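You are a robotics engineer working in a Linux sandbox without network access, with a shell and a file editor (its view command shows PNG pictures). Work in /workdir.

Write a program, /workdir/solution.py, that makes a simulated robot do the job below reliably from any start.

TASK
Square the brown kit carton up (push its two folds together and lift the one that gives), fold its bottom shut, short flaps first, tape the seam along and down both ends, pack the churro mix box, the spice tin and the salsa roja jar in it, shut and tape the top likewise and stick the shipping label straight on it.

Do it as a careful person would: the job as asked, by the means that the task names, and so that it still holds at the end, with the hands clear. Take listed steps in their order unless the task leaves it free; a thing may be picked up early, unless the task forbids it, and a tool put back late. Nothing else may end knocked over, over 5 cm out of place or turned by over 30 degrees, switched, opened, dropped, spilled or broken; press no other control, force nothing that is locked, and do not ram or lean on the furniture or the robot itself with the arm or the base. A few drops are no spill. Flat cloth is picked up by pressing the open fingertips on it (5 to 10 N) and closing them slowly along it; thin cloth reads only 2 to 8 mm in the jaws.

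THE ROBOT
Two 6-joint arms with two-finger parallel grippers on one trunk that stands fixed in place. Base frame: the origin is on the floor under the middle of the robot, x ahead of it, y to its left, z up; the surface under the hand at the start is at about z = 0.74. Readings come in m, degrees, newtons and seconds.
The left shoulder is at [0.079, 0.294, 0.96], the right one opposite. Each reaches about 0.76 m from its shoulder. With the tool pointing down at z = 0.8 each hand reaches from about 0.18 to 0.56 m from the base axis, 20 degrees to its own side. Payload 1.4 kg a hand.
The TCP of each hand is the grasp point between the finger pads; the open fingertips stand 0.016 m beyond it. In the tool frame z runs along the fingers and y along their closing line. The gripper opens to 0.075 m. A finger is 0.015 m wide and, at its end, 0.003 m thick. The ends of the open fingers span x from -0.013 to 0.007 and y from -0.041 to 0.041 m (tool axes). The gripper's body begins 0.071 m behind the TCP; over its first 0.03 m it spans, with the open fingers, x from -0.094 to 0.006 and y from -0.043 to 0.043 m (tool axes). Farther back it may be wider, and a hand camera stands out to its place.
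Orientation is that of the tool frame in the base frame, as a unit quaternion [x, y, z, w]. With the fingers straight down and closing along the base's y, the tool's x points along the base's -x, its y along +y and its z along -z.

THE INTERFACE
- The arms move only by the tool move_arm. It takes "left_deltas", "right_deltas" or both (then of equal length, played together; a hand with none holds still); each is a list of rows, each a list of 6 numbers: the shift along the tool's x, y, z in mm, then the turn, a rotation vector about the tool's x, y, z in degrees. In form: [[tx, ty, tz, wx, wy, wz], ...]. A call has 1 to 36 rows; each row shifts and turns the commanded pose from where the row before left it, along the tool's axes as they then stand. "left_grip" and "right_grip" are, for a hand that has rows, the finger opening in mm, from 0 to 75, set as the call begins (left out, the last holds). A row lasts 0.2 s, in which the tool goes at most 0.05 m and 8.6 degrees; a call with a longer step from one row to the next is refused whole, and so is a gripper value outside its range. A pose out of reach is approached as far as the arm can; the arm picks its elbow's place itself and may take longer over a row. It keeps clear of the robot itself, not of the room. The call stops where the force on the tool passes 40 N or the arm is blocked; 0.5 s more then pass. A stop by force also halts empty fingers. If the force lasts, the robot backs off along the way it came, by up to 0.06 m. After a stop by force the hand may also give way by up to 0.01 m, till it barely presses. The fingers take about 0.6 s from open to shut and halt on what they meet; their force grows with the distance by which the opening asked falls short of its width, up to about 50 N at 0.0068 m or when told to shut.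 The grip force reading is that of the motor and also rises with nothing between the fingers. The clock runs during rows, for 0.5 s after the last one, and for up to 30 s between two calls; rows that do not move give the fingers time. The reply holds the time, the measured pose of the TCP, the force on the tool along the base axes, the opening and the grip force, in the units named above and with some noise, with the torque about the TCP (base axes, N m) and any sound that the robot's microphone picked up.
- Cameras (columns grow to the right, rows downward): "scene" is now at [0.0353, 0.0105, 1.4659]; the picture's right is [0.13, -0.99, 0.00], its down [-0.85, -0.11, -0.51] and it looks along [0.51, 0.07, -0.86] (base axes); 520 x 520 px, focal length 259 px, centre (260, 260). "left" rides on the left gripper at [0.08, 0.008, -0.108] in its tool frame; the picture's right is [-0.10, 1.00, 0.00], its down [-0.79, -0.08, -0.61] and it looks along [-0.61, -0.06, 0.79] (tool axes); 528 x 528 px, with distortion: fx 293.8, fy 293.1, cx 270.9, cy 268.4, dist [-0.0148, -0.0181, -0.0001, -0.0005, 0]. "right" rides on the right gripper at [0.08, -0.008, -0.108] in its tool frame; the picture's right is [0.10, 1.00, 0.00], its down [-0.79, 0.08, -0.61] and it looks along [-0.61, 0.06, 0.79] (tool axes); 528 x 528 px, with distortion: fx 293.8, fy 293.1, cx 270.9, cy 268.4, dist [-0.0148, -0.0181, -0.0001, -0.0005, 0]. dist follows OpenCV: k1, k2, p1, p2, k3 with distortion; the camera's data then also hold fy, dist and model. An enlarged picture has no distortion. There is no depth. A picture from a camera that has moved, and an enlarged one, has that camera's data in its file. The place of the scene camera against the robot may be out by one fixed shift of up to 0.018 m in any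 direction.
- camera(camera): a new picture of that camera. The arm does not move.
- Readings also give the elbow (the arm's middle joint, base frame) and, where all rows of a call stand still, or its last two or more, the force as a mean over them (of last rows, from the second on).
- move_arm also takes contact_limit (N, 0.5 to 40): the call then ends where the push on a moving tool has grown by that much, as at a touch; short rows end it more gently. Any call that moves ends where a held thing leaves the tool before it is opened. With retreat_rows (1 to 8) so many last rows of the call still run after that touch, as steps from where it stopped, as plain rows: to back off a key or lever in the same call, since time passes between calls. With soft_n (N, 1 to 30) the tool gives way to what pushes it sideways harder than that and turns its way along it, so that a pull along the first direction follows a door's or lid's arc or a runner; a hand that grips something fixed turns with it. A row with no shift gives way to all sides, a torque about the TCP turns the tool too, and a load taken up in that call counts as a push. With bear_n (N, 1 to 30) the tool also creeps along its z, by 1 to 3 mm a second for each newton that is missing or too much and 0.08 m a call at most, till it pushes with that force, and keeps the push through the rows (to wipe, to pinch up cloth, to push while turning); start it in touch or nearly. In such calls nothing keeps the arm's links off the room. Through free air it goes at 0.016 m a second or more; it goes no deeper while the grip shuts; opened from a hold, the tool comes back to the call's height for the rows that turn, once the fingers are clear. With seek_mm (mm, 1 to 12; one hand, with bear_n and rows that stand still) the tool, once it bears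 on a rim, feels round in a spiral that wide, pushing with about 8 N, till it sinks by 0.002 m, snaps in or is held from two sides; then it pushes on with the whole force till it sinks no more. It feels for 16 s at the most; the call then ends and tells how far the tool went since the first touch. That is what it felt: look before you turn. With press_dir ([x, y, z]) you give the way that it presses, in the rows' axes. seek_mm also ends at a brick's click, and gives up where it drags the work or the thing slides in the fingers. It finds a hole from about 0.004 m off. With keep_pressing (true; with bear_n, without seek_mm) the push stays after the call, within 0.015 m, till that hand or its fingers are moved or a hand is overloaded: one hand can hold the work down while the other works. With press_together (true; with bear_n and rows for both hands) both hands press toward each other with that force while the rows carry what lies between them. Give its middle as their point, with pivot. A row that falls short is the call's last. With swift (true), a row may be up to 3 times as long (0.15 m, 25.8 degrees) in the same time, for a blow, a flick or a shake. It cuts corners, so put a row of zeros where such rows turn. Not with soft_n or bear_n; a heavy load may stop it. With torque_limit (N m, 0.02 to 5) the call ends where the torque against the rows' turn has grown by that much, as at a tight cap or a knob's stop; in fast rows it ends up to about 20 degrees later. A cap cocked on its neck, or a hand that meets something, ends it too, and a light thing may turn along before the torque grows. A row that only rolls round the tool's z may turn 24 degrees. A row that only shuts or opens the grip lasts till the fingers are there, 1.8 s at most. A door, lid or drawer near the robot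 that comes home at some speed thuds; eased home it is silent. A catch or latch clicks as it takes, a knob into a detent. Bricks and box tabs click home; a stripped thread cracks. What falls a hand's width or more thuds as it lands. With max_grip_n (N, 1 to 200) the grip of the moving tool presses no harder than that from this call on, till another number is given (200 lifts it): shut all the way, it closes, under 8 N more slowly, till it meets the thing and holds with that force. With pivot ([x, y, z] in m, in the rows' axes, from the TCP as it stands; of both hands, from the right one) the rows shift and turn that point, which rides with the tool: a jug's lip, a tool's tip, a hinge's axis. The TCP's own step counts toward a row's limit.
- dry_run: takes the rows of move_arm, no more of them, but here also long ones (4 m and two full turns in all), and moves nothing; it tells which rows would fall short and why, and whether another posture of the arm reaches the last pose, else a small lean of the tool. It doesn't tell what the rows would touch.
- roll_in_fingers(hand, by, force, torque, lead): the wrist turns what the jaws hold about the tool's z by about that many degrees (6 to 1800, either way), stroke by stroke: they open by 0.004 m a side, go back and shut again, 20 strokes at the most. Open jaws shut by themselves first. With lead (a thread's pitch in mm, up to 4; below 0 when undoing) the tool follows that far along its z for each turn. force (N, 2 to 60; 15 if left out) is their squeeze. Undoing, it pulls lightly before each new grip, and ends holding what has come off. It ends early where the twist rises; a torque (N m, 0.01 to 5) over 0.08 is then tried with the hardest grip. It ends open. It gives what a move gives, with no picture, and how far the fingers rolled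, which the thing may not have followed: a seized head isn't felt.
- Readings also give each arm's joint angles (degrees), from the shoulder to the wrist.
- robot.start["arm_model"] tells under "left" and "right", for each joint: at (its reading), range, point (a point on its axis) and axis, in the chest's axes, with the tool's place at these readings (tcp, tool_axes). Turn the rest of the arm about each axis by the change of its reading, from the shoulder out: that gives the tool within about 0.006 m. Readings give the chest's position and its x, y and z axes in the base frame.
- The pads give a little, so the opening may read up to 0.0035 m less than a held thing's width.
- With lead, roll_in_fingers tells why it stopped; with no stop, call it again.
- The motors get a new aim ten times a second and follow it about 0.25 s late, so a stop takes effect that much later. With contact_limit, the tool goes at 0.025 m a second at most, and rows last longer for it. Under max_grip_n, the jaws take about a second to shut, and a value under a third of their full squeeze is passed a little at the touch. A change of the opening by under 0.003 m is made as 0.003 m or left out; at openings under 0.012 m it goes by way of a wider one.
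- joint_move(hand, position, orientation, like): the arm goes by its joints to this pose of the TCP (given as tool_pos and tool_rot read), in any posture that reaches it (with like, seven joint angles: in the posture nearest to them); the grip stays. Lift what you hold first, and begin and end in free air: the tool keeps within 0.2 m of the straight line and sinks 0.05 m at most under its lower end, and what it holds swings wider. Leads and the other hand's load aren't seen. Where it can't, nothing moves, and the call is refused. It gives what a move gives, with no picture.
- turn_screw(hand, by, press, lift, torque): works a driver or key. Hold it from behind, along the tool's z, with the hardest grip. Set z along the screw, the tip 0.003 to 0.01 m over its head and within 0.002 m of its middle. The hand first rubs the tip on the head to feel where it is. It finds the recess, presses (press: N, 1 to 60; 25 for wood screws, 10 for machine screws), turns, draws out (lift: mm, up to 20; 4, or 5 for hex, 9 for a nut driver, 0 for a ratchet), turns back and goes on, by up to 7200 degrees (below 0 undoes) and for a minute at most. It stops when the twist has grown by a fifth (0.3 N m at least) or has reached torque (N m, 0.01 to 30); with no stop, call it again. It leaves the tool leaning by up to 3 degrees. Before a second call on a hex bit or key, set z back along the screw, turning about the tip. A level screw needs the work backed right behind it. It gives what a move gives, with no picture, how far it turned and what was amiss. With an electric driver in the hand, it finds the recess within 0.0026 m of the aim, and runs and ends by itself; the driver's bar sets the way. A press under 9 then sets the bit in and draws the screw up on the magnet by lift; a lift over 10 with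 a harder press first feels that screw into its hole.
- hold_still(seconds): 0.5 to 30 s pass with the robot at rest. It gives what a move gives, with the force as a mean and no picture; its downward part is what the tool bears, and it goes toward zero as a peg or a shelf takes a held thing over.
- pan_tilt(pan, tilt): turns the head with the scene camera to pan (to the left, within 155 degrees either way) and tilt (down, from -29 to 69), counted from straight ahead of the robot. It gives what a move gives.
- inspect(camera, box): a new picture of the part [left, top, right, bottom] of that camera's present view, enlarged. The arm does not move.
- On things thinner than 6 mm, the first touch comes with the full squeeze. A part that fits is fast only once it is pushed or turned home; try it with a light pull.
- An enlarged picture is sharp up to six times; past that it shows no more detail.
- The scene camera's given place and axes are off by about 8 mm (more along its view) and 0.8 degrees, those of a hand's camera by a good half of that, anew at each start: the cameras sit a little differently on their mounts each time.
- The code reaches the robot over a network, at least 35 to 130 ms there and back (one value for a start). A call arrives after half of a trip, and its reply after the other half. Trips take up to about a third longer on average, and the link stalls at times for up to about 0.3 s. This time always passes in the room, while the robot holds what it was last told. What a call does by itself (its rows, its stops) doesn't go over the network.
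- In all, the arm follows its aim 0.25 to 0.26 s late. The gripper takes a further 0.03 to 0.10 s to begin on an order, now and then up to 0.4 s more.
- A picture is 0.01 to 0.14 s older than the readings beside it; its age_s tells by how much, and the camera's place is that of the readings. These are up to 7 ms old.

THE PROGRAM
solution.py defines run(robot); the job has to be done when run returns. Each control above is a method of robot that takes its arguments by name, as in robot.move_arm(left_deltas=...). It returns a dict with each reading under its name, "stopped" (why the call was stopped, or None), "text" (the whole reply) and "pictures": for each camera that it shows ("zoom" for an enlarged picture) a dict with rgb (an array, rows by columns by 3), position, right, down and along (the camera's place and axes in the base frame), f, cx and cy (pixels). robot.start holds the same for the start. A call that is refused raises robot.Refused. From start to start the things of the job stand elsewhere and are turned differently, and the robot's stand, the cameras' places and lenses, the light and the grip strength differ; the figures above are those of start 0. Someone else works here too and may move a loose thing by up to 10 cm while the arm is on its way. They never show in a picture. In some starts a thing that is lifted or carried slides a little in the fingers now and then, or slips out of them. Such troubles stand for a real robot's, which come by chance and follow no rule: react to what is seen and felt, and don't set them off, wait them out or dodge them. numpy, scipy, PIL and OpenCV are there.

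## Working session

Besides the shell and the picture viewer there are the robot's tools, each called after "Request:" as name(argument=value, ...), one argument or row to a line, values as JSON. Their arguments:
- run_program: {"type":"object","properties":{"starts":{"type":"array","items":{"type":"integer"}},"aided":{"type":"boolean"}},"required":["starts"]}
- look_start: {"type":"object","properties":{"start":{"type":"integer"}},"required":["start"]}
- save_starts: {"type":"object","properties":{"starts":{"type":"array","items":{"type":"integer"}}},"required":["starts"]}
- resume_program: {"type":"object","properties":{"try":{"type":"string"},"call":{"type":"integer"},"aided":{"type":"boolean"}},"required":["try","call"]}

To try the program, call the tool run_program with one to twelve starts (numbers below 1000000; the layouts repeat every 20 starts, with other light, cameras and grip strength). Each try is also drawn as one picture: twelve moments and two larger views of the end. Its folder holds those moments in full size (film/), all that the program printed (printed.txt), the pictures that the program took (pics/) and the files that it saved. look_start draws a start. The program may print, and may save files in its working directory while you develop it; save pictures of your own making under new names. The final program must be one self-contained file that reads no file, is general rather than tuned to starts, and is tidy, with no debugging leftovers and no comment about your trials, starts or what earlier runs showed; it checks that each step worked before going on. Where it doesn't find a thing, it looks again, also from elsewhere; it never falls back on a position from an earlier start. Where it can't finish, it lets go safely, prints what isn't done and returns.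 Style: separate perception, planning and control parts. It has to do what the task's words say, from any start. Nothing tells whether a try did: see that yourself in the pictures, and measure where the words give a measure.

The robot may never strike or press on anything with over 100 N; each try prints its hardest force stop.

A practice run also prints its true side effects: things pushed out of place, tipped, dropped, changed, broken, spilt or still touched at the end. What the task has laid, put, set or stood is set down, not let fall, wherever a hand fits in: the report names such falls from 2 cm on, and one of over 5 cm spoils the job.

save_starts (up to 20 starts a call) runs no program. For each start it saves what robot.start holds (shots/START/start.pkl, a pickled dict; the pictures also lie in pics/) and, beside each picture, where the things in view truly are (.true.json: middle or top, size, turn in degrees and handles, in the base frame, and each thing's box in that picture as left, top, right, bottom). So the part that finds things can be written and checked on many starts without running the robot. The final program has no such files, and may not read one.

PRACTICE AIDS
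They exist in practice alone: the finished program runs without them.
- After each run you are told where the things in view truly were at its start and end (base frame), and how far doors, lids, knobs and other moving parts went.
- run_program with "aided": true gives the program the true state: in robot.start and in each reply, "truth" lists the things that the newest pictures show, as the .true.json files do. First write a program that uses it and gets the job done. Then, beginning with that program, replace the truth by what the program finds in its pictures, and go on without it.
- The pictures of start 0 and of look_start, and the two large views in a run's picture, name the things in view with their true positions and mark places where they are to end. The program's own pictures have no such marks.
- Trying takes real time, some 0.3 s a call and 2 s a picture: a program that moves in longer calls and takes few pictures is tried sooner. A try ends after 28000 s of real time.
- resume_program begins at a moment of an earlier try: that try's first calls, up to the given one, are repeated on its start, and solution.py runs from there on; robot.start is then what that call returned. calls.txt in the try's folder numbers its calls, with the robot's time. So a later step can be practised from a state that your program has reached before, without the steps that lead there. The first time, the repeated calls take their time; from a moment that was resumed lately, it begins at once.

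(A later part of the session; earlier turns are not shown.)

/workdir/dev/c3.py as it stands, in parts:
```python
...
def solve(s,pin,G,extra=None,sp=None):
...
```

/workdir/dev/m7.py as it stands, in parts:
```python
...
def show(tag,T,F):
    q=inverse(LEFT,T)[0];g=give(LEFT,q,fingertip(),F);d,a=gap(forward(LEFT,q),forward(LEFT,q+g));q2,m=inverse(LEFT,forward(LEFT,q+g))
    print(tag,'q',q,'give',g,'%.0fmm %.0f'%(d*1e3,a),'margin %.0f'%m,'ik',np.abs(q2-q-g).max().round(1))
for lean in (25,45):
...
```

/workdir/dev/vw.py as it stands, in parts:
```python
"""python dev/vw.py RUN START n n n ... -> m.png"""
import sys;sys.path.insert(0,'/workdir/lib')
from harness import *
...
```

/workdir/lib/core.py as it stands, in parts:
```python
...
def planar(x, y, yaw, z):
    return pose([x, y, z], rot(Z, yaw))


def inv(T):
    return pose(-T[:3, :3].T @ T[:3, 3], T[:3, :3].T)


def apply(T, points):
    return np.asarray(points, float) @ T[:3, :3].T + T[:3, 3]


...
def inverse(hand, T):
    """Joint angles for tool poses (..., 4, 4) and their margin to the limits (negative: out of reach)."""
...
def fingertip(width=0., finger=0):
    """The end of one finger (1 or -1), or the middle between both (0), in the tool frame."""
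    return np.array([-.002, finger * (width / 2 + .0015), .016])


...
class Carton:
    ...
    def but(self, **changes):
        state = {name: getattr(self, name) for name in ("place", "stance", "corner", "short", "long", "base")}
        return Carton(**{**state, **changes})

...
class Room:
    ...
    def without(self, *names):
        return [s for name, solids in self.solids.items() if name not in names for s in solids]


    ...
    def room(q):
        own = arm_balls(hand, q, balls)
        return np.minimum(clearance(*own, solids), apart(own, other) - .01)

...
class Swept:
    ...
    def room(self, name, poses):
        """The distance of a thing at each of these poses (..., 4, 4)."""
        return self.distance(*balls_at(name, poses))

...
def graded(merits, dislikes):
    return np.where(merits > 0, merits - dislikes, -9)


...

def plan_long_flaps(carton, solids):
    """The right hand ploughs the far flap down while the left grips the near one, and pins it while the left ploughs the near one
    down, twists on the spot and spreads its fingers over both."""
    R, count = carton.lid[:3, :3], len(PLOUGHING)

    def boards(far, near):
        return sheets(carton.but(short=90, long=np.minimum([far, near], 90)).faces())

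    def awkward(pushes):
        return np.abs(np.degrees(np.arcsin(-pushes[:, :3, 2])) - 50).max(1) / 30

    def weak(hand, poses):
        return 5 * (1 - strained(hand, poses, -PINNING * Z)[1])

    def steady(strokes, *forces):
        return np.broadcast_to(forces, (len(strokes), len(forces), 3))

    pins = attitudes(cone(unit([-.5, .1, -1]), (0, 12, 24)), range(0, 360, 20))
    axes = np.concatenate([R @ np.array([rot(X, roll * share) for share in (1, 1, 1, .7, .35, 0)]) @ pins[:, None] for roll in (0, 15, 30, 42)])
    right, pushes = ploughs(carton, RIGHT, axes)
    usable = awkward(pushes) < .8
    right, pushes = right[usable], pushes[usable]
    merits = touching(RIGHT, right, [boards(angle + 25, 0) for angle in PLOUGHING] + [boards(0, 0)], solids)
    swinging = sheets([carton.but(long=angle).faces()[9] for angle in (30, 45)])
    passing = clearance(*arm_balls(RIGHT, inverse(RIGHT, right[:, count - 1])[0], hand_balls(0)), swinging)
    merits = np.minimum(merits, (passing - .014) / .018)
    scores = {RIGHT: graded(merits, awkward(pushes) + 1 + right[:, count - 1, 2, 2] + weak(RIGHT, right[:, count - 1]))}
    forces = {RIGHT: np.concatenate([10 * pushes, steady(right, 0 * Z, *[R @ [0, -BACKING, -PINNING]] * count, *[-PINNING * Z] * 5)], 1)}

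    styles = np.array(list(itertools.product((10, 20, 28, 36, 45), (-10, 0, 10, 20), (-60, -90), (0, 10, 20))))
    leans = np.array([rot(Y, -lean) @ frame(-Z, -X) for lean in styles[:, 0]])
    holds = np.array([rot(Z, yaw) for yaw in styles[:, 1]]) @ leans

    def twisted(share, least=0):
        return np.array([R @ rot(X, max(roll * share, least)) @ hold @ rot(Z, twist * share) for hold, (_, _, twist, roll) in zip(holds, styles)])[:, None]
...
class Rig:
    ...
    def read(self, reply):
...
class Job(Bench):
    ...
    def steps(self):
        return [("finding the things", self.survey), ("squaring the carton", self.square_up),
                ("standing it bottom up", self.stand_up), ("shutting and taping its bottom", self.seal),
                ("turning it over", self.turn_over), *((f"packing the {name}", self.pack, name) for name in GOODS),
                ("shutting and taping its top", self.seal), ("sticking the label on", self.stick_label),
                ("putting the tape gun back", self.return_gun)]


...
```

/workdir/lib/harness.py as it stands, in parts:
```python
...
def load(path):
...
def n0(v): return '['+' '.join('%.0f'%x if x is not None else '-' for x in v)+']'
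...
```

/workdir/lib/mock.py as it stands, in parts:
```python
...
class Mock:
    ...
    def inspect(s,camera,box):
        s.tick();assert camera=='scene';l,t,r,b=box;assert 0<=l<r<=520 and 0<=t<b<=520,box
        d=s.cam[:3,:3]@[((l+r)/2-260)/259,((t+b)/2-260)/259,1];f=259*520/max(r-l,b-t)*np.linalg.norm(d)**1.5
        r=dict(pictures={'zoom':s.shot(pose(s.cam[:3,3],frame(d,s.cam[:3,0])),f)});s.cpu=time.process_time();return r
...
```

```bash
mkdir -p /workdir/dev && cd /workdir && cat > dev/planar.py <<'E'
"""planar model of folding the far long flap. y outward from the hinge, z up, mm, N"""
import numpy as np
from scipy.optimize import minimize
sin=lambda a:np.sin(np.radians(a));cos=lambda a:np.cos(np.radians(a))
def C_at(lean):  # lean 45 -> 0
    t=np.clip(lean/30,0,1.4);return np.array([[6.4,.6],[.6,3.8]])*(1-t)+t*np.array([[5.7,2.9],[2.9,5.9]])
class World:
    def __init__(s,r,rest=0,**k):
        s.M=r.uniform(300,400);s.rot=r.uniform(0,5.);s.e=r.normal(0,[3,2.5]);s.rest=rest;s.th=rest;s.sway=0;s.fr=r.uniform(.3,.9);s.flex=r.uniform(.15,.3);s.off=False;s.soft=r.uniform(.9,1.1);s.__dict__.update(k);s.p=None;s.f=np.zeros(2)
    def contact(s,p,roll,f):
        """flap angle forced by the finger, the normal of the contact on the finger, the lever"""
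        side=15+roll;ax=np.array([-sin(roll+6),cos(roll+6)]);n=np.array([ax[1],-ax[0]])
        d=s.rot+s.flex*(f@n)
        tip=p+s.e+170*np.radians(d)*n*.8-[s.sway,0];side=side-d
        u=np.array([-sin(side),cos(side)]);m=np.array([cos(side),sin(side)])
        t=tip-5*m;r=np.hypot(*t);a=np.degrees(np.arctan2(-t[0],t[1])+np.arcsin(min(3.7/max(r,4),1)))
        if a>side or r>75:
            return a,np.array([cos(a),sin(a)]),r,r
        b=t@u;l=-b+np.sqrt(b*b-(r*r-75**2));E=t+l*u;a2=np.degrees(np.arctan2(-E[0],E[1]))+2.8
        return a2,m,75*cos(a2-side),r
    def go(s,cmd,roll,backing):
        """quasi-static relaxation along the way to the new command"""
        if s.p is None: s.p=cmd.copy();s.cmd=cmd.copy();s.roll=roll
        for t in np.linspace(0,1,7)[1:]:
            c=s.cmd+(cmd-s.cmd)*t;ro=s.roll+(roll-s.roll)*t;K=np.linalg.inv(C_at(ro)*s.soft)
            for it in range(260):
                a,n,lever,r=s.contact(s.p,ro,s.f)
                if r>75 and a>s.rest and a>15+ro: s.off=True
                if s.off: f=np.zeros(2)
                else:
                    M=np.clip(19*(a-s.rest),0,s.M*(1+.003*(a-20)))+max(a-86,0)*60+max(a-90,0)*200
                    f=M/lever*n
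                s.f+=.15*(f-s.f);net=K@(c-s.p)+s.f;mag=np.linalg.norm(net)
                s.sway+=.1*(-(s.f[0]*.9+6*max(s.f[0]-backing-1.6,0))-s.sway)
                if mag>s.fr: s.p=s.p+.3*net*(1-s.fr/mag)
                elif it>30 and np.abs(f-s.f).max()<.05: break
            s.th=s.rest if s.off else max(a,s.rest);s.rest=max(s.rest,s.th-18 if s.th<42 else .57*s.th);s.r=r
        s.cmd,s.roll=cmd,roll
def unit(v): return v/np.linalg.norm(v)
def plan(angles,radii,rolls):
    P=[];N=[]
    for a,r,ro in zip(angles,radii,rolls):
        n=np.array([cos(a),sin(a)]);u=np.array([-sin(a),cos(a)]);side=15+ro
        off=max(0,(75-r)*np.tan(np.radians(side-a)))+5*max(cos(side-a),.4)
        P.append(r*u+(3.7+off)*n);N.append(-(np.array([cos(side),sin(side)]) if side>a else n))
    return np.array(P),np.array(N)
def old(w,log=None,angles=(0,18,36,54,72,90),radii=(60,56,54,52,47,48),shares=(1,1,1,.7,.35,0),roll=30,slack=7,stray=(4,4,4,4,1,1),thr=9,BACK=4.5,least0=6,far=0):
    rolls=np.array(shares)*roll;P,N=plan(angles,radii,rolls);last=len(P)-1;inward=np.array([-1.,0]);Z=np.array([0,1.])
    least=least0 if w.rest<5 else 2.5
    w.go(P[0],rolls[0],0);sway=0;farther=0;force=(least+.5)*N[1];steps=[1];stall=0
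    while len(steps)<16:
        k=steps[-1];aim=P[k]+slack*N[k]*[1,0]+[sway-farther,0]
        w.go(aim+C_at(rolls[k])@force,rolls[k],min(-force[0],BACK));lag=aim-w.p
        if log is not None: log.append(f'{k}({-lag[0]:.0f},{-lag[1]:.0f}){w.th:.0f}r{w.r:.0f}')
        lag=lag+[w.sway-sway,0];sway=w.sway
        arrived=k==last and lag@(inward-Z)<16
        if k>2 and (lag[1]>24 or lag@inward<-32 or abs(sway)>18) or arrived and abs(lag[1])>9.5: return 'slip' if w.off else 'sway' if abs(sway)>18 else 'z'
        if arrived: return 'ok' if not w.off and w.th>70 else 'false'
        force=force+np.linalg.solve(C_at(rolls[k])+np.eye(2),lag)
        pushing=np.clip(force@N[k],least,14);aside=force-force@N[k]*N[k]
        if k==last: k,farther,pushing,aside=last-2,farther+10,least,0*Z
        elif lag@N[k]<(thr if np.isscalar(thr) else thr[k]) and (abs(lag@[N[k][1],-N[k][0]])<12 or steps[-3:]==[k]*3): k+=1
        elif k>=3: farther=min(farther+far,12)
        force=pushing*N[k]+aside/max(1,np.linalg.norm(aside)/stray[k]);steps.append(k)
    return 'long'
def rate(f,n=60,rest=0,show=0,**k):
    from collections import Counter
    out=Counter();rs=[];cnt=[]
    for i in range(n):
        w=World(np.random.default_rng(i),rest);log=[];res=f(w,log,**k);out[res]+=1;cnt.append(len(log))
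        if res=='ok': rs.append(w.r)
        if i<show or show<0 and res!='ok': print(f'rot{w.rot:.1f} M{w.M:.0f} e{w.e.round()}',res,' '.join(log))
    return dict(out),'r',np.percentile(rs,[0,10,50,90,100]).round(),'steps %.1f'%np.mean(cnt)
if __name__=='__main__': print(rate(old,24,show=24))
E
time python dev/planar.py
```

```text
rot1.3 M364 e[2. 0.] sway 1(-3,-6)18r53 2(-2,0)33r57 3(7,5)37r52 3(7,3)39r51 4(19,-4)29r19
rot4.8 M351 e[ 1. -3.] sway 1(-6,-9)17r51 2(-3,-1)30r55 3(8,3)32r46 4(20,-6)22r15 4(27,-5)23r16
rot1.5 M326 e[-1. -6.] slip 1(-9,-10)29r44 2(-5,-5)42r51 3(8,6)42r49 3(-16,-4)69r66 3(-0,-1)56r50 4(17,2)48r22 4(-24,-30)49r89
rot1.2 M309 e[ 1. -1.] sway 1(-11,-12)28r47 2(-8,-7)43r54 3(7,3)42r50 4(20,-1)33r21
rot2.6 M394 e[5. 2.] sway 1(-6,-8)16r53 2(1,2)26r59 3(6,3)34r50 4(19,-5)24r20 4(27,-4)25r21
rot4.0 M381 e[-1.  1.] sway 1(-7,-10)18r54 2(-4,-2)31r59 3(6,2)36r51 4(18,-5)26r20
rot1.7 M354 e[-8. -0.] sway 1(-3,-4)22r56 2(-3,-2)40r61 3(9,7)44r58 3(-6,-0)59r66 4(5,4)65r52 5(34,2)58r5
rot4.5 M363 e[-1. -2.] sway 1(-8,-11)19r51 2(-7,-6)35r55 3(5,1)37r49 4(16,-5)26r17
rot4.9 M333 e[-4. -1.] sway 1(-5,-9)17r54 2(-5,-4)34r59 3(6,4)36r53 4(19,-3)26r21
rot1.4 M387 e[-5.  2.] slip 1(-1,-4)18r57 2(-0,2)34r62 3(8,5)42r57 3(2,2)48r59 4(17,4)43r34 4(24,3)45r34 4(24,3)45r34 4(23,2)46r34 4(23,2)47r33 5(-17,-41)29r93
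rot1.0 M396 e[-2.  1.] sway 1(-2,-4)19r55 2(-2,-0)37r60 3(8,6)43r55 3(3,3)48r57 4(18,3)42r30 4(26,3)44r31 4(26,3)45r32 4(25,3)46r32 4(25,2)47r32 4(24,2)47r31
rot2.5 M313 e[ 4. -1.] sway 1(-12,-14)25r46 2(-11,-9)40r52 3(4,0)39r47 4(16,-4)30r19
rot4.7 M325 e[2. 2.] sway 1(-8,-11)16r54 2(-6,-4)31r58 3(6,1)33r50 4(18,-5)24r21 4(24,-4)25r22
rot4.3 M386 e[3. 0.] sway 1(-8,-11)16r52 2(-2,-1)26r58 3(7,1)32r48 4(18,-7)22r18 4(24,-5)23r19
rot1.8 M383 e[-5. -7.] sway 1(1,-2)20r51 2(-3,-1)41r54 3(10,9)43r51 3(6,6)49r52 4(23,0)37r16
rot4.1 M369 e[-4. -2.] sway 1(-3,-7)18r54 2(-1,0)33r59 3(9,6)37r53 3(4,3)44r54 4(19,-1)34r22 4(28,-0)36r23
rot2.2 M357 e[3. 3.] sway 1(-4,-7)17r55 2(-1,1)29r60 3(7,4)35r52 4(20,-3)26r22 4(28,-3)27r23
rot0.8 M385 e[-2. -3.] sway 1(-3,-5)23r51 2(-4,-3)41r55 3(9,6)43r51 3(2,4)51r56 4(20,0)38r20
rot3.6 M340 e[ 2. -3.] sway 1(-4,-8)17r51 2(-3,-1)31r55 3(7,4)34r48 4(19,-4)24r17 4(28,-4)24r17
rot4.6 M342 e[ 1. -2.] sway 1(-7,-10)16r52 2(-4,-2)30r56 3(7,2)32r47 4(19,-6)23r17 4(26,-5)24r18
rot2.3 M328 e[4. 1.] sway 1(-10,-11)22r50 2(-9,-7)38r54 3(5,1)39r49 4(16,-3)30r21
rot3.0 M378 e[-5.  4.] sway 1(-5,-8)18r59 2(-2,-1)32r64 3(6,3)39r58 4(17,-0)33r30 4(25,-0)35r31
rot1.0 M337 e[-4. -2.] slip 1(-4,-5)23r53 2(-3,-2)40r58 3(9,7)41r54 3(-7,0)59r64 4(17,3)48r29 4(-26,-33)45r91
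rot3.2 M369 e[-0. -6.] sway 1(-5,-8)19r49 2(-4,-3)36r53 3(7,5)38r47 3(6,3)41r48 4(18,-5)29r13Traceback (most recent call last):
  File "/workdir/dev/planar.py", line 74, in <module>
    if __name__=='__main__': print(rate(old,24,show=24))
                                   ~~~~^^^^^^^^^^^^^^^^
  File "/workdir/dev/planar.py", line 73, in rate
    return dict(out),'r',np.percentile(rs,[0,10,50,90,100]).round(),'steps %.1f'%np.mean(cnt)
                         ~~~~~~~~~~~~~^^^^^^^^^^^^^^^^^^^^^
    return _quantile_unchecked(
        a, q, axis, out, overwrite_input, method, keepdims, weights)
    return _ureduce(a,
                    func=_quantile_ureduce_func,
    ...<5 lines>...
                    overwrite_input=overwrite_input,
                    method=method)
    r = func(a, **kwargs)
    result = _quantile(arr,
                       quantiles=q,
    ...<2 lines>...
                       out=out,
                       weights=wgt)
    slices_having_nans = np.isnan(arr[-1, ...])
                                  ~~~^^^^^^^^^
IndexError: index -1 is out of bounds for axis 0 with size 0

real	0m9.914s
user	0m9.740s
sys	0m0.147s
```

```bash
cd /workdir && python - <<'E'
s=open('dev/planar.py').read()
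s=s.replace("s.M=r.uniform(300,400);s.rot=r.uniform(0,5.);s.e=r.normal(0,[3,2.5])","s.M=r.uniform(*MR);s.mu=r.uniform(*MU);s.T=0;s.l=None;s.rot=r.uniform(*ROT);s.e=r.normal(EM,[2.5,2])")
s=s.replace("def C_at","MR=270,350;MU=.25,.4;ROT=0,4.;EM=(-2,2);HARD=.006\ndef C_at")
s=s.replace("return a,np.array([cos(a),sin(a)]),r,r\n","return a,np.array([cos(a),sin(a)]),r,r,r\n").replace("75*cos(a2-side),r\n","75*cos(a2-side),r,75-l\n")
s=s.replace("a,n,lever,r=s.contact","a,n,lever,r,l=s.contact").replace("1+.003*(a-20)","1+HARD*(a-30)")
s=s.replace("                    f=M/lever*n\n","                    N=M/lever;s.T=np.clip(s.T-1.2*(l-(l if s.l is None else s.l)),-s.mu*N,s.mu*N);s.l=l\n                    f=N*n+s.T*np.array([-n[1],n[0]])\n")
s=s.replace("np.percentile(rs,","np.percentile(rs or [0],")
open('dev/planar.py','w').write(s)
E
time python dev/planar.py
```

```text
rot0.2 M321 e[-2.  1.] ok 1(-7,-7)26r53 2(-0,-6)39r53 3(11,5)40r53 3(1,1)51r57 4(3,7)64r55 5(1,4)84r55
rot0.6 M311 e[-5.  4.] ok 1(-12,-10)30r56 2(-4,-10)43r57 3(6,1)47r57 4(5,5)62r56 5(3,4)80r56
rot3.3 M291 e[-8.  6.] ok 1(-15,-12)29r59 2(-6,-11)41r60 3(0,-3)50r60 4(-1,2)64r59 5(-1,3)80r58
rot3.2 M277 e[-3.  1.] ok 1(-16,-13)30r52 2(-7,-12)41r53 3(2,-2)47r53 4(1,4)63r52 5(-0,4)83r52
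rot3.9 M345 e[-0. -1.] ok 1(-11,-9)21r53 2(-5,-8)36r52 3(6,3)37r51 4(9,12)45r44 4(1,4)60r45 5(1,5)83r45
rot2.1 M334 e[-1.  4.] ok 1(-13,-10)25r56 2(-6,-9)39r56 3(4,1)42r55 4(1,6)59r54 5(-1,4)80r54
rot1.5 M313 e[-2.  4.] ok 1(-14,-11)29r56 2(-7,-11)42r56 3(3,-0)46r56 4(2,5)61r55 5(0,4)80r55
rot3.1 M320 e[-4.  1.] ok 1(-7,-6)22r57 2(-1,-5)35r56 3(9,5)38r55 3(3,1)46r56 4(2,7)60r54 5(-1,4)82r54
rot1.3 M296 e[-3. -3.] ok 1(-14,-11)33r49 2(-3,-9)43r49 3(8,2)46r50 4(6,6)65r49 5(4,5)86r50
rot2.4 M340 e[-0.  4.] slip 1(-5,-6)16r59 2(1,-4)30r58 3(8,4)35r56 4(12,12)41r48 4(9,7)49r46 5(-66,-48)30r126
rot3.3 M346 e[-1.  2.] ok 1(-7,-7)18r56 2(-2,-6)33r55 3(7,4)36r54 4(13,11)41r44 4(11,7)47r43 4(4,2)58r44 5(6,6)77r43
rot2.4 M280 e[-3.  1.] ok 1(-15,-11)30r53 2(-6,-11)42r54 3(3,-1)48r54 4(2,4)63r53 5(0,4)83r53
rot0.8 M290 e[-0.  5.] ok 1(-17,-12)31r55 2(-9,-12)43r55 3(1,-3)49r56 4(-0,2)63r55 5(-0,3)80r55
rot3.2 M339 e[-2.  5.] ok 1(-11,-9)21r58 2(-5,-8)35r58 3(4,2)39r57 4(0,7)56r55 5(-1,5)77r53
rot2.8 M336 e[-9.  1.] ok 1(-7,-6)24r58 2(-1,-6)38r58 3(9,5)42r58 3(3,1)48r59 4(3,6)62r57 5(1,5)82r57
rot1.4 M325 e[-4.  3.] ok 1(-13,-9)29r56 2(-5,-9)41r56 3(5,1)45r56 4(3,5)62r55 5(1,4)81r55
rot0.4 M315 e[1. 6.] ok 1(-11,-8)25r57 2(-4,-8)38r56 3(7,2)40r56 4(3,6)57r55 5(0,5)78r54
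rot2.2 M338 e[-5. -2.] ok 1(-9,-7)26r53 2(-2,-7)40r53 3(11,5)41r52 3(3,1)49r55 4(4,7)64r53 5(2,5)85r53
rot1.1 M302 e[-5.  6.] ok 1(-12,-9)27r59 2(-5,-8)40r59 3(4,0)46r59 4(2,5)61r58 5(0,4)79r58
rot1.1 M304 e[-4.  3.] ok 1(-11,-8)27r56 2(-4,-8)40r56 3(6,2)44r56 4(3,5)62r55 5(1,4)81r55
rot0.5 M292 e[-1.  3.] ok 1(-12,-9)29r54 2(-4,-9)42r54 3(8,2)44r54 4(4,6)62r53 5(2,5)81r53
rot2.8 M332 e[2. 2.] ok 1(-10,-9)21r54 2(-5,-8)35r53 3(5,2)37r52 4(8,11)47r47 4(-1,3)61r48 5(-0,4)81r48
rot0.4 M299 e[-4.  5.] ok 1(-8,-7)25r58 2(-1,-6)38r58 3(8,3)43r57 4(5,6)60r56 5(2,5)79r56
rot0.5 M326 e[-8.  3.] ok 1(-10,-9)31r56 2(-2,-9)44r57 3(8,2)48r57 4(7,5)64r56 5(5,5)81r56
({'ok': 23, 'slip': 1}, 'r', array([43., 48., 54., 57., 58.]), 'steps 5.4')
real	0m13.590s
user	0m13.615s
sys	0m0.109s
```

```bash
cd /workdir; cat > /tmp/p3.py <<'E'
import sys;sys.path.insert(0,'/workdir/lib')
from harness import *
import core,inspect,time
src=inspect.getsource(core.plan_long_flaps)
def variant(shares,rolls,target):
    s=src.replace('(1, 1, 1, .7, .35, 0)',str(shares)).replace('(0, 15, 30, 42)',str(rolls))
    s=s.replace('usable = awkward(pushes) < .8',f'awk = np.abs(np.degrees(np.arcsin(-pushes[:, :3, 2])) - {target}).max(1) / 15;usable = awk < .8;awk=awk[usable]')
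    s=s.replace('graded(merits, awkward(pushes) + 1 + right','graded(merits, awk + 1 + right')
    g=dict(core.__dict__);exec(s,g);return g['plan_long_flaps']
for s,ck in ((31,2),(24,7)):
    job,_,_=pickle.load(open(f'runs/063_start{s}/ck_{ck}.pkl','rb'))
    c=job.carton.but(place=job.places.taping,short=90,corner=90)
    for shares,rolls,target in (((1,1,1,1,.5,0),(15,30,36,42,50),50),((1,1,1,1,.5,0),(15,30,36,42,50),56),((1,1,1,1,.5,0),(15,30,36,42,50),62),((1,1,1,.9,.5,0),(15,30,36,42,50),62)):
        t=time.time();plan,score=variant(shares,rolls,target)(c,job.room.without('carton'))
        print(s,ck,shares,target,'%.2f'%score,'%.1fs'%(time.time()-t))
        if plan is None: continue
        grip,poses,pushes,sp=plan;R=c.lid[:3,:3]
        for k in (2,3,4,5):
            T=inv(c.lid)@poses[RIGHT][k];print('   ',k,'tip',n0(apply(T,fingertip())*1e3),'z',T[:3,2].round(2),'x',T[:3,0].round(2),'push %.0f'%np.degrees(np.arcsin(-pushes[RIGHT][k][2])),'margin %.0f'%inverse(RIGHT,poses[RIGHT][k])[1])
E
python /tmp/p3.py
```

```text
31 2 (1, 1, 1, 1, 0.5, 0) 50 0.70 2.3s
    2 tip [15 57 54] z [-0.45  0.6  -0.67] x [-0.36 -0.8  -0.47] push 49 margin 65
    3 tip [15 39 40] z [-0.45  0.6  -0.67] x [-0.36 -0.8  -0.47] push 54 margin 65
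    4 tip [15 33 23] z [-0.45  0.36 -0.82] x [-0.36 -0.91 -0.2 ] push 72 margin 47
    5 tip [15 27 6] z [-0.45  0.09 -0.89] x [-0.36 -0.93  0.09] push 90 margin 23
31 2 (1, 1, 1, 1, 0.5, 0) 56 0.55 2.5s
    2 tip [15 57 54] z [-0.45  0.6  -0.67] x [-0.36 -0.8  -0.47] push 49 margin 65
    3 tip [15 39 40] z [-0.45  0.6  -0.67] x [-0.36 -0.8  -0.47] push 54 margin 65
    4 tip [15 33 23] z [-0.45  0.36 -0.82] x [-0.36 -0.91 -0.2 ] push 72 margin 47
    5 tip [15 27 6] z [-0.45  0.09 -0.89] x [-0.36 -0.93  0.09] push 90 margin 23
31 2 (1, 1, 1, 1, 0.5, 0) 62 0.25 2.0s
    2 tip [15 58 54] z [-0.45  0.6  -0.67] x [-0.62 -0.74 -0.25] push 55 margin 64
    3 tip [15 40 40] z [-0.45  0.6  -0.67] x [-0.62 -0.74 -0.25] push 56 margin 63
    4 tip [15 33 22] z [-0.45  0.36 -0.82] x [-0.62 -0.78 -0.01] push 72 margin 49
    5 tip [15 27 6] z [-0.45  0.09 -0.89] x [-0.62 -0.75  0.24] push 90 margin 25
31 2 (1, 1, 1, 0.9, 0.5, 0) 62 0.25 2.1s
    2 tip [15 58 54] z [-0.45  0.6  -0.67] x [-0.62 -0.74 -0.25] push 55 margin 64
    3 tip [15 39 39] z [-0.45  0.55 -0.7 ] x [-0.62 -0.76 -0.2 ] push 54 margin 64
    4 tip [15 33 22] z [-0.45  0.36 -0.82] x [-0.62 -0.78 -0.01] push 72 margin 49
    5 tip [15 27 6] z [-0.45  0.09 -0.89] x [-0.62 -0.75  0.24] push 90 margin 25
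24 7 (1, 1, 1, 1, 0.5, 0) 50 0.78 2.9s
    2 tip [15 57 54] z [-0.45  0.6  -0.67] x [-0.36 -0.8  -0.47] push 49 margin 61
    3 tip [15 39 40] z [-0.45  0.6  -0.67] x [-0.36 -0.8  -0.47] push 54 margin 55
    4 tip [15 33 23] z [-0.45  0.36 -0.82] x [-0.36 -0.91 -0.2 ] push 72 margin 62
    5 tip [15 27 6] z [-0.45  0.09 -0.89] x [-0.36 -0.93  0.09] push 90 margin 38
24 7 (1, 1, 1, 1, 0.5, 0) 56 0.63 2.4s
    2 tip [15 57 54] z [-0.45  0.6  -0.67] x [-0.36 -0.8  -0.47] push 49 margin 61
    3 tip [15 39 40] z [-0.45  0.6  -0.67] x [-0.36 -0.8  -0.47] push 54 margin 55
    4 tip [15 33 23] z [-0.45  0.36 -0.82] x [-0.36 -0.91 -0.2 ] push 72 margin 62
    5 tip [15 27 6] z [-0.45  0.09 -0.89] x [-0.36 -0.93  0.09] push 90 margin 38
24 7 (1, 1, 1, 1, 0.5, 0) 62 0.30 2.8s
    2 tip [15 57 53] z [-0.74  0.37 -0.56] x [ 0.59 -0.05 -0.81] push 51 margin 42
    3 tip [15 39 39] z [-0.74  0.37 -0.56] x [ 0.59 -0.05 -0.81] push 54 margin 42
    4 tip [15 33 24] z [-0.74  0.14 -0.66] x [ 0.59 -0.34 -0.73] push 72 margin 41
    5 tip [15 27 9] z [-0.74 -0.1  -0.67] x [ 0.59 -0.58 -0.56] push 90 margin 19
24 7 (1, 1, 1, 0.9, 0.5, 0) 62 0.30 2.3s
    2 tip [15 57 53] z [-0.74  0.37 -0.56] x [ 0.59 -0.05 -0.81] push 51 margin 42
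    3 tip [15 39 39] z [-0.74  0.33 -0.59] x [ 0.59 -0.11 -0.8 ] push 54 margin 42
    4 tip [15 33 24] z [-0.74  0.14 -0.66] x [ 0.59 -0.34 -0.73] push 72 margin 41
    5 tip [15 27 9] z [-0.74 -0.1  -0.67] x [ 0.59 -0.58 -0.56] push 90 margin 19
```

```bash
cd /workdir && cat > /tmp/p4.py <<'E'
import sys;sys.path.insert(0,'dev')
import planar as P
from planar import *
P.MR=270,320;P.MU=.1,.22;P.ROT=1,5.;P.EM=(-4,1);P.HARD=.012
print(rate(old,14,show=14))
print(rate(old,14,show=14,roll=40,shares=(1,1,1,1,.5,0)))
E
time python /tmp/p4.py
```

```text
rot1.2 M302 e[-4. -0.] slip 1(-9,-8)28r53 2(-1,-5)39r54 3(10,6)40r54 3(1,2)51r58 4(3,9)62r55 5(-5,-29)35r66
rot1.6 M296 e[-7.  3.] ok 1(-13,-11)31r56 2(-4,-10)42r57 3(7,1)46r57 4(6,7)59r55 5(4,7)78r55
rot4.3 M283 e[-10.   5.] sway 1(-14,-14)30r57 2(-6,-11)40r60 3(-1,-1)50r63 4(-1,5)61r60 5(25,-1)39r10
rot4.2 M274 e[-5.  0.] sway 1(-15,-15)30r51 2(-7,-11)40r54 3(2,-0)46r55 4(4,7)57r50 5(27,0)32r7
rot4.9 M317 e[-2. -2.] sway 1(-13,-13)25r50 2(-6,-11)37r51 3(6,2)37r50 4(16,2)29r25 4(22,1)31r25
rot3.1 M310 e[-3.  3.] sway 1(-14,-13)27r54 2(-6,-11)39r55 3(5,0)42r55 4(7,8)52r51 4(2,4)59r51 5(25,-2)37r8
rot2.5 M297 e[-4.  3.] sway 1(-14,-14)30r53 2(-7,-11)41r56 3(3,0)45r56 4(5,7)56r53 5(28,-2)54r5
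rot4.1 M301 e[-6.  0.] ok 1(-9,-8)24r56 2(-1,-6)36r55 3(9,5)38r55 3(4,2)45r56 4(6,10)55r52 4(1,4)63r52 5(6,9)76r47
rot2.3 M286 e[-5. -4.] ok 1(-14,-12)33r49 2(-3,-9)42r49 3(9,3)44r50 4(9,9)60r48 4(3,4)68r49 5(5,6)85r49
rot3.4 M314 e[-2.  3.] sway 1(-8,-8)20r57 2(-1,-5)32r57 3(8,4)35r56 4(18,3)30r33 4(25,2)31r32 4(25,2)31r31 4(26,1)31r30 4(26,0)32r30 5(34,-2)31r8
rot4.3 M318 e[-3.  1.] sway 1(-11,-11)23r54 2(-4,-7)35r55 3(7,4)36r54 4(19,1)29r27 4(25,1)30r27 4(26,1)30r27
rot3.4 M276 e[-5.  0.] sway 1(-14,-13)30r52 2(-5,-11)41r54 3(4,1)46r55 4(4,8)59r52 5(27,-0)36r6
rot1.8 M283 e[-2.  4.] ok 1(-16,-14)31r53 2(-8,-13)42r54 3(3,-1)45r55 4(4,6)58r53 5(5,8)74r50
rot4.2 M313 e[-4.  4.] sway 1(-13,-12)24r56 2(-6,-10)36r56 3(4,1)39r56 4(7,9)48r49 4(5,5)52r47 5(25,-1)34r10
({'slip': 1, 'ok': 4, 'sway': 9}, 'r', array([47., 48., 49., 53., 55.]), 'steps 5.8')
rot1.2 M302 e[-4. -0.] ok 1(-7,-8)27r52 2(-1,-5)38r54 3(1,1)52r58 4(8,12)52r52 4(8,9)56r49 4(4,4)63r50 5(7,8)79r48
rot1.6 M296 e[-7.  3.] ok 1(-12,-12)31r54 2(-3,-10)41r56 3(-0,-2)52r60 4(4,9)58r58 5(8,9)75r52
rot4.3 M283 e[-10.   5.] sway 1(-13,-16)29r56 2(-8,-13)41r61 3(-3,-4)51r64 4(1,5)59r59 5(25,-1)37r10
rot4.2 M274 e[-5.  0.] sway 1(-14,-17)31r49 2(-9,-13)42r54 3(-2,-4)50r57 4(4,7)55r51 5(27,1)56r7
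rot4.9 M317 e[-2. -2.] slip 1(-12,-14)25r51 2(-6,-11)36r52 3(-3,-4)49r54 4(10,7)44r40 4(12,6)45r40 4(11,5)46r39 5(-14,-32)28r70
rot3.1 M310 e[-3.  3.] sway 1(-13,-15)28r53 2(-6,-12)38r55 3(-3,-5)51r58 4(4,8)53r53 5(26,-1)34r9
rot2.5 M297 e[-4.  3.] sway 1(-13,-15)30r52 2(-7,-12)41r56 3(-2,-4)51r59 4(4,7)55r53 5(27,-0)31r9
rot4.1 M301 e[-6.  0.] ok 1(-8,-9)23r56 2(-0,-6)34r56 3(0,-0)49r59 4(7,12)50r53 4(7,9)52r50 4(3,4)60r50 5(4,8)77r48
rot2.3 M286 e[-5. -4.] ok 1(-13,-13)34r47 2(-4,-11)44r49 3(2,-0)51r54 4(6,11)58r52 4(0,4)67r52 5(2,6)86r52
rot3.4 M314 e[-2.  3.] slip 1(-6,-9)18r58 2(-1,-4)30r60 3(0,1)44r60 4(11,8)42r46 4(13,7)43r45 4(12,5)44r43 5(-21,-36)26r78
rot4.3 M318 e[-3.  1.] slip 1(-9,-11)21r55 2(-3,-7)33r57 3(-1,-2)47r58 4(13,8)42r42 4(14,6)43r41 4(14,5)44r40 4(13,4)45r40 5(-14,-35)27r72
rot3.4 M276 e[-5.  0.] sway 1(-13,-15)31r50 2(-6,-12)42r54 3(-1,-3)51r57 4(4,8)57r53 5(28,-1)32r7
rot1.8 M283 e[-2.  4.] sway 1(-15,-17)32r51 2(-7,-13)42r53 3(-3,-5)52r57 4(2,6)57r55 5(26,-1)36r8
rot4.2 M313 e[-4.  4.] sway 1(-12,-13)23r56 2(-5,-11)35r57 3(-4,-6)49r60 4(2,7)51r53 5(27,-2)29r9
({'ok': 4, 'sway': 7, 'slip': 3}, 'r', array([48., 48., 50., 52., 52.]), 'steps 5.9')
real	0m14.077s
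user	0m14.082s
sys	0m0.073s
```

```bash
cd /workdir && which gcc cc clang tcc 2>/dev/null; cat > dev/planar2.py <<'E'
"""planar model of folding the far long flap (complex numbers: real = y outward from the hinge, imag = z up; mm, N)"""
import math,cmath,random
from collections import Counter
import numpy as np
R=math.radians;D=math.degrees
def e(a): return cmath.rect(1,R(a))
def dot(a,b): return a.real*b.real+a.imag*b.imag
def C_at(lean):
    t=min(max(lean/30,0),1.2);return 6.4-.7*t,.6+2.3*t,3.8+2.1*t
def mul(C,f): return complex(C[0]*f.real+C[1]*f.imag,C[1]*f.real+C[2]*f.imag)
def inv(C,add=0):
    a,b,c=C[0]+add,C[1],C[2]+add;d=a*c-b*b;return c/d,-b/d,a/d
class World:
    def __init__(s,i,rest=0,mu=(.12,.35)):
        r=random.Random(i);s.M=r.uniform(260,340);s.mu=r.uniform(*mu);s.rot=r.uniform(-.5,5.5);s.e=complex(r.gauss(-3,3),r.gauss(1,2.5));s.hard=r.uniform(.002,.011)
        s.rest=s.th=rest;s.sway=0;s.fr=r.uniform(.3,.9);s.flex=r.uniform(.15,.3);s.off=False;s.soft=r.uniform(.9,1.1);s.p=None;s.f=0j;s.T=0;s.l=None
    def go(s,cmd,roll,side0,backing):
        if s.p is None: s.p=s.cmd=cmd;s.roll=roll
        for t in range(1,7):
            c=s.cmd+(cmd-s.cmd)*t/6;ro=s.roll+(roll-s.roll)*t/6;K=inv([x*s.soft for x in C_at(ro)]);nn=e(ro+6)
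            for it in range(200):
                d=s.rot+s.flex*dot(s.f,nn);side=side0+ro-d;m=e(side);u=m*1j
                q=s.p+s.e+136*R(d)*nn-s.sway-5*m;r=abs(q);a=D(math.atan2(-q.real,q.imag)+math.asin(min(3.7/max(r,4),1)))
                if a>side or r>75: n=e(a);lever=l=r
                else:
                    b=dot(q,u);l=-b+math.sqrt(b*b-r*r+5625);E=q+l*u;a=D(math.atan2(-E.real,E.imag))+2.8;n=m;lever=75*math.cos(R(a-side));l=75-l
                if r>75 and a>s.rest: s.off=True
                if s.off: f=0j
                else:
                    N=(min(max(19*(a-s.rest),0),s.M*(1+s.hard*(min(a,75)-30)))+max(a-86,0)*40+max(a-90,0)*150)/max(lever,8)
                    s.T=min(max(s.T-1.2*(l-(l if s.l is None else s.l)),-s.mu*N),s.mu*N);s.l=l;f=n*complex(N,s.T)
                s.f+=.15*(f-s.f);net=mul(K,c-s.p)+s.f;mag=abs(net)
                s.sway+=.1*(-(s.f.real*.9+5*max(s.f.real-backing-1.6,0))-s.sway)
                if mag>s.fr: s.p+=.25*net*(1-s.fr/mag)/(1+2*(a>84))
                elif it>12 and abs(f-s.f)<.08: break
            s.th=s.rest if s.off else max(a,s.rest);s.rest=max(s.rest,s.th-18 if s.th<42 else .57*s.th);s.r=r
        s.cmd,s.roll=cmd,roll
def plan(angles,radii,rolls,side0,back):
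    P=[];N=[]
    for a,r,ro in zip(angles,radii,rolls):
        side=side0+ro;off=max(0,(75-r)*math.tan(R(side-a)))+5*max(math.cos(R(side-a)),.4)
        P.append(e(a)*complex(3.7+off,r));N.append(-e(side if side>a else max(a-back*(a<90),side)))
    return P,N
def ctl(w,log,angles=(0,18,36,54,72,90),radii=(60,56,54,52,47,48),shares=(1,1,1,.7,.35,0),roll=30,side0=15,slack=7,stray=(4,4,4,4,1,1),thr=9,BACK=4.5,least0=6,back=0,again=2,most=16,top=14):
    rolls=[x*roll for x in shares];P,N=plan(angles,radii,rolls,side0,back);last=len(P)-1
    least=least0 if w.rest<5 else 2.5
    w.go(P[0],rolls[0],side0,0);sway=0;farther=0;force=(least+.5)*N[1];steps=[1]
    while len(steps)<most:
        k=steps[-1];aim=P[k]+slack*N[k].real+sway-farther
        w.go(aim+mul(C_at(rolls[k]),force),rolls[k],side0,min(-force.real,BACK));lag=aim-w.p
        log.append(f'{k}({-lag.real:.0f},{-lag.imag:.0f}){w.th:.0f}r{w.r:.0f}')
        lag=lag+w.sway-sway;sway=w.sway
        arrived=k==last and -lag.real-lag.imag<16
        if k>2 and (lag.imag>24 or lag.real>32 or abs(sway)>18) or arrived and abs(lag.imag)>9.5: return 'slip' if w.off else 'sway' if abs(sway)>18 else 'z'
        if arrived:
            w.go(aim+mul(C_at(0),-18j),0,side0,0);log.append(f'pin({w.p.real-aim.real:.0f},{w.p.imag-aim.imag:.0f}){w.th:.0f}r{w.r:.0f}')
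            return 'ok' if not w.off and w.th>80 and w.r>24 else 'false'
        force=force+mul(inv(C_at(rolls[k]),1),lag)
        pushing=min(max(dot(force,N[k]),least),top);aside=force-dot(force,N[k])*N[k]
        if k==last: k,farther,pushing,aside=last-again,farther+10,least,0j
        elif dot(lag,N[k])<thr and (abs(dot(lag,N[k]*1j))<12 or steps[-3:]==[k]*3): k+=1
        force=pushing*N[k]+aside/max(1,abs(aside)/stray[k]);steps.append(k)
    return 'long'
def rate(n=150,rest=0,show=0,mu=(.12,.35),f=ctl,**k):
    out=Counter();rs=[];cnt=[]
    for i in range(n):
        w=World(i,rest,mu);log=[];res=f(w,log,**k);out[res]+=1;cnt.append(len(log))
        if res=='ok': rs.append(w.r)
        if i<show or show<0 and res!='ok' and sum(out.values())-out['ok']<=-show: print(f'rot{w.rot:.1f} M{w.M:.0f} mu{w.mu:.2f} h{w.hard:.3f} e({w.e.real:.0f},{w.e.imag:.0f})',res,' '.join(log))
    return dict(out),'r',np.percentile(rs or [0],[0,10,50,90,100]).round().tolist(),'steps %.1f'%np.mean(cnt)
E
cat > /tmp/p4.py <<'E'
import sys;sys.path.insert(0,'dev')
from planar2 import *
print('old',rate(show=8))
print('055',rate(radii=(60,56,54,54,55,53),stray=(4,4,4,4,4,2)))
A=dict(roll=36,side0=19)
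print('lean',rate(shares=(1,1,1,1,.5,0),**A))
B=dict(angles=(0,18,36,54,66,78,90),shares=(1,1,1,1,.7,.35,0),again=3,**A)
for radii in ((60,56,54,52,50,48,48),(60,56,54,54,54,52,50)):
  for back in (0,8,14):
    for stray in ((4,4,4,4,1,1,1),(4,4,4,4,2.5,2,1)):
      print(radii,back,stray,rate(radii=radii,back=back,stray=stray,**B))
E
time python /tmp/p4.py
```

```text
rot2.0 M328 mu0.29 h0.006 e(-3,4) ok 1(-9,-7)23r58 2(-3,-7)37r57 3(7,3)41r57 4(2,6)59r56 5(-1,3)81r55 pin(-3,-7)92r56
rot4.1 M271 mu0.31 h0.006 e(-3,4) ok 1(-16,-14)27r55 2(-10,-14)40r56 3(-1,-3)46r56 4(-3,2)62r54 5(-3,3)81r53 pin(-5,-8)92r54
rot-0.2 M336 mu0.34 h0.009 e(2,3) ok 1(-8,-6)24r55 2(-1,-5)36r54 3(9,4)40r53 3(5,2)44r54 4(8,9)55r51 4(1,3)63r52 5(2,4)81r52 pin(0,-5)91r53
rot1.7 M279 mu0.25 h0.003 e(-6,-1) ok 1(-17,-14)37r50 2(-3,-10)42r52 3(-7,-4)62r63 4(-8,-4)78r62 5(-4,1)89r61 pin(-5,-4)93r62
rot1.9 M279 mu0.14 h0.006 e(-2,2) ok 1(-10,-9)26r54 2(-5,-9)40r55 3(6,2)43r54 4(4,6)59r52 5(3,5)80r49 pin(2,-5)92r50
rot4.3 M310 mu0.29 h0.010 e(2,-0) slip 1(-12,-10)21r53 2(-5,-8)33r52 3(6,3)34r50 4(17,7)31r33 4(20,5)32r31 4(20,4)33r31 4(20,3)33r30 4(20,2)34r29 5(-15,-41)18r77
rot2.4 M323 mu0.31 h0.008 e(-3,1) ok 1(-12,-9)26r55 2(-4,-8)38r55 3(7,3)40r54 4(3,8)59r53 5(0,4)82r53 pin(-2,-4)92r54
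rot3.4 M286 mu0.15 h0.005 e(0,2) sway 1(-17,-16)28r50 2(-10,-14)41r52 3(-0,-3)45r52 4(0,3)60r50 5(26,-3)47r5
old ({'ok': 107, 'slip': 16, 'sway': 26, 'z': 1}, 'r', [40.0, 48.0, 54.0, 60.0, 70.0], 'steps 6.6')
055 ({'ok': 148, 'z': 2}, 'r', [47.0, 52.0, 56.0, 65.0, 73.0], 'steps 6.3')
lean ({'ok': 91, 'sway': 37, 'slip': 22}, 'r', [43.0, 48.0, 53.0, 58.0, 64.0], 'steps 6.6')
(60, 56, 54, 52, 50, 48, 48) 0 (4, 4, 4, 4, 1, 1, 1) ({'ok': 122, 'slip': 9, 'sway': 19}, 'r', [40.0, 46.0, 53.0, 58.0, 64.0], 'steps 7.7')
(60, 56, 54, 52, 50, 48, 48) 0 (4, 4, 4, 4, 2.5, 2, 1) ({'ok': 134, 'sway': 8, 'slip': 8}, 'r', [42.0, 47.0, 53.0, 58.0, 64.0], 'steps 7.6')
(60, 56, 54, 52, 50, 48, 48) 8 (4, 4, 4, 4, 1, 1, 1) ({'ok': 125, 'sway': 13, 'slip': 10, 'z': 1, 'false': 1}, 'r', [38.0, 46.0, 53.0, 58.0, 66.0], 'steps 7.4')
(60, 56, 54, 52, 50, 48, 48) 8 (4, 4, 4, 4, 2.5, 2, 1) ({'ok': 134, 'slip': 5, 'sway': 10, 'z': 1}, 'r', [42.0, 48.0, 54.0, 60.0, 68.0], 'steps 7.3')
(60, 56, 54, 52, 50, 48, 48) 14 (4, 4, 4, 4, 1, 1, 1) ({'ok': 120, 'slip': 12, 'sway': 15, 'false': 1, 'z': 2}, 'r', [43.0, 49.0, 54.0, 60.0, 70.0], 'steps 7.2')
(60, 56, 54, 52, 50, 48, 48) 14 (4, 4, 4, 4, 2.5, 2, 1) ({'ok': 128, 'slip': 8, 'sway': 10, 'z': 3, 'false': 1}, 'r', [43.0, 49.0, 55.0, 62.0, 72.0], 'steps 7.1')
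(60, 56, 54, 54, 54, 52, 50) 0 (4, 4, 4, 4, 1, 1, 1) ({'ok': 138, 'sway': 6, 'slip': 5, 'false': 1}, 'r', [46.0, 50.0, 55.0, 61.0, 68.0], 'steps 7.4')
(60, 56, 54, 54, 54, 52, 50) 0 (4, 4, 4, 4, 2.5, 2, 1) ({'ok': 147, 'sway': 2, 'slip': 1}, 'r', [42.0, 51.0, 56.0, 61.0, 68.0], 'steps 7.3')
(60, 56, 54, 54, 54, 52, 50) 8 (4, 4, 4, 4, 1, 1, 1) ({'ok': 139, 'sway': 5, 'z': 1, 'slip': 4, 'false': 1}, 'r', [43.0, 50.0, 55.0, 62.0, 72.0], 'steps 7.2')
(60, 56, 54, 54, 54, 52, 50) 8 (4, 4, 4, 4, 2.5, 2, 1) ({'ok': 144, 'slip': 3, 'sway': 2, 'z': 1}, 'r', [43.0, 52.0, 57.0, 65.0, 73.0], 'steps 7.2')
(60, 56, 54, 54, 54, 52, 50) 14 (4, 4, 4, 4, 1, 1, 1) ({'ok': 139, 'sway': 5, 'slip': 5, 'z': 1}, 'r', [42.0, 50.0, 56.0, 63.0, 71.0], 'steps 7.1')
(60, 56, 54, 54, 54, 52, 50) 14 (4, 4, 4, 4, 2.5, 2, 1) ({'ok': 142, 'sway': 4, 'slip': 3, 'z': 1}, 'r', [42.0, 51.0, 58.0, 66.0, 72.0], 'steps 7.1')
real	0m54.970s
user	0m54.956s
sys	0m0.028s
```

```bash
cd /workdir; for s in 6 2 9; do echo == $s; grep -nE "fold/stroke" runs/057_start$s/trace.txt | grep -B4 -m1 -A0 -E "R\S* lag\[-?[0-9]+ -[34][0-9]" | sed 's/shut_long_flaps/slf/' | cut -c1-170; done; ls -d /tmp/src_*; grep -n -E "RADII|STRAYING|PLOUGHING =" /tmp/src_05*/54_carton.py | cut -c1-200
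```

```text
== 6
102:145 261s slf/fold/stroke L lag[-2 2 -4] F[-4 -7 -0] w3 R lag[1 -10 -11] F[1 8 3] w0 | [384 -141 866] -89 90 c88 [0 91 31 86]  
103:146 262s slf/fold/stroke L lag[-2 -1 -4] F[-1 -3 4] w3 R lag[3 -2 -8] F[-1 9 4] w0 | [382 -141 866] -89 89 c88 [1 91 39 86]  
104:147 263s slf/fold/stroke L lag[-3 -4 -5] F[1 -3 4] w3 R lag[3 8 2] F[0 8 5] w0 | [377 -141 866] -90 89 c88 [3 91 42 86]  
105:148 264s slf/fold/stroke L lag[-3 -5 -4] F[2 -1 4] w3 R lag[4 12 7] F[1 8 4] w0 | [376 -141 866] -90 90 c88 [2 91 56 86]  
106:149 265s slf/fold/stroke L lag[-3 8 -4] F[0 -2 2] w3 R lag[-2 -34 -16] F[1 2 1] w0 | [392 -139 867] -89 90 c87 [-2 91 38 88]  
== 2
106:152 263s slf/fold/stroke L lag[-2 1 -4] F[2 -2 5] w3 R lag[0 -9 -12] F[-1 9 4] w0 | [371 -139 866] -89 90 c87 [-0 91 31 92]  
107:153 264s slf/fold/stroke L lag[-2 -1 -5] F[-4 -8 1] w3 R lag[1 -2 -10] F[-0 10 3] w0 | [368 -139 866] -89 89 c87 [1 91 41 92]  
108:154 265s slf/fold/stroke L lag[-2 -4 -4] F[0 -5 4] w3 R lag[3 3 -2] F[-0 8 3] w0 | [365 -139 866] -89 89 c87 [2 91 49 92]  
109:155 266s slf/fold/stroke L lag[-3 1 -4] F[-2 -3 3] w3 R lag[3 -13 -4] F[1 -0 3] w0 | [370 -139 867] -89 90 c87 [0 91 60 92]  
110:156 267s slf/fold/stroke L lag[-5 11 -4] F[1 0 3] w3 R lag[4 -32 -29] F[-0 4 0] w0 | [384 -135 867] -87 90 c88 [-2 91 31 92]  
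== 9
99:144 268s slf/fold/stroke L lag[-2 -5 -4] F[1 -3 4] w3 R lag[2 14 7] F[0 4 3] w0 | [364 -140 866] -91 89 c87 [2 91 51 92]  
100:145 268s slf/fold/stroke L lag[-2 -1 -4] F[1 -1 -0] w3 R lag[1 -11 -8] F[1 4 5] w0 | [369 -140 866] -91 90 c87 [-0 91 78 92]  
101:146 270s slf/fold/stroke L lag[-1 22 -3] F[5 5 4] w3 R lag[2 -10 9] F[-1 -6 7] w0 | [401 -137 866] -87 90 c87 [-5 91 11 92]  
106:151 278s slf/fold/stroke L lag[1 -1 -2] F[-4 -3 -1] w0 R lag[25 -9 -53] F[-1 -0 3] w0 | [394 -161 866] -82 90 c90 [-1 115 -8 92]  
107:152 279s slf/fold/stroke L lag[-14 19 -20] F[4 4 1] w0 R lag[30 -44 -63] F[-1 -2 1] w0 | [404 -160 866] -102 90 c92 [2 116 -5 92]  
/tmp/src_055
/tmp/src_057
/tmp/src_059
/tmp/src_063
/tmp/src_ctx12
/tmp/src_ctx13
/tmp/src_055/54_carton.py:325:PLOUGHING = [(0, .06), (18, .056), (36, .054), (54, .055), (72, .056), (90, .053)]
/tmp/src_057/54_carton.py:327:PLOUGHING = [(0, .06), (18, .056), (36, .054), (54, .055), (72, .056), (90, .053)]
/tmp/src_059/54_carton.py:327:PLOUGHING = 0, 18, 36, 54, 72, 90  # the angles through which a long flap is folded
/tmp/src_059/54_carton.py:328:RADII = {LEFT: (.06, .056, .054, .055, .056, .053), RIGHT: (.06, .056, .054, .052, .047, .048)}  # of the fingertips meanwhile
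/tmp/src_059/54_carton.py:329:STRAYING = {LEFT: (4, 4, 4, 4, 4, 2), RIGHT: (4, 4, 4, 4, 1, 1)}  # the most force with which they keep to these
/tmp/src_059/54_carton.py:338:    strokes, _, _, pushes = against_flap(carton, LONG[hand == LEFT], list(zip(PLOUGHING, RADII[hand])), axes, ALONG_SEAM[hand])
/tmp/src_059/54_carton.py:380:    spot = on_flap(carton, "back", 90, RADII[LEFT][-1], ALONG_SEAM[LEFT])[0][None]
```

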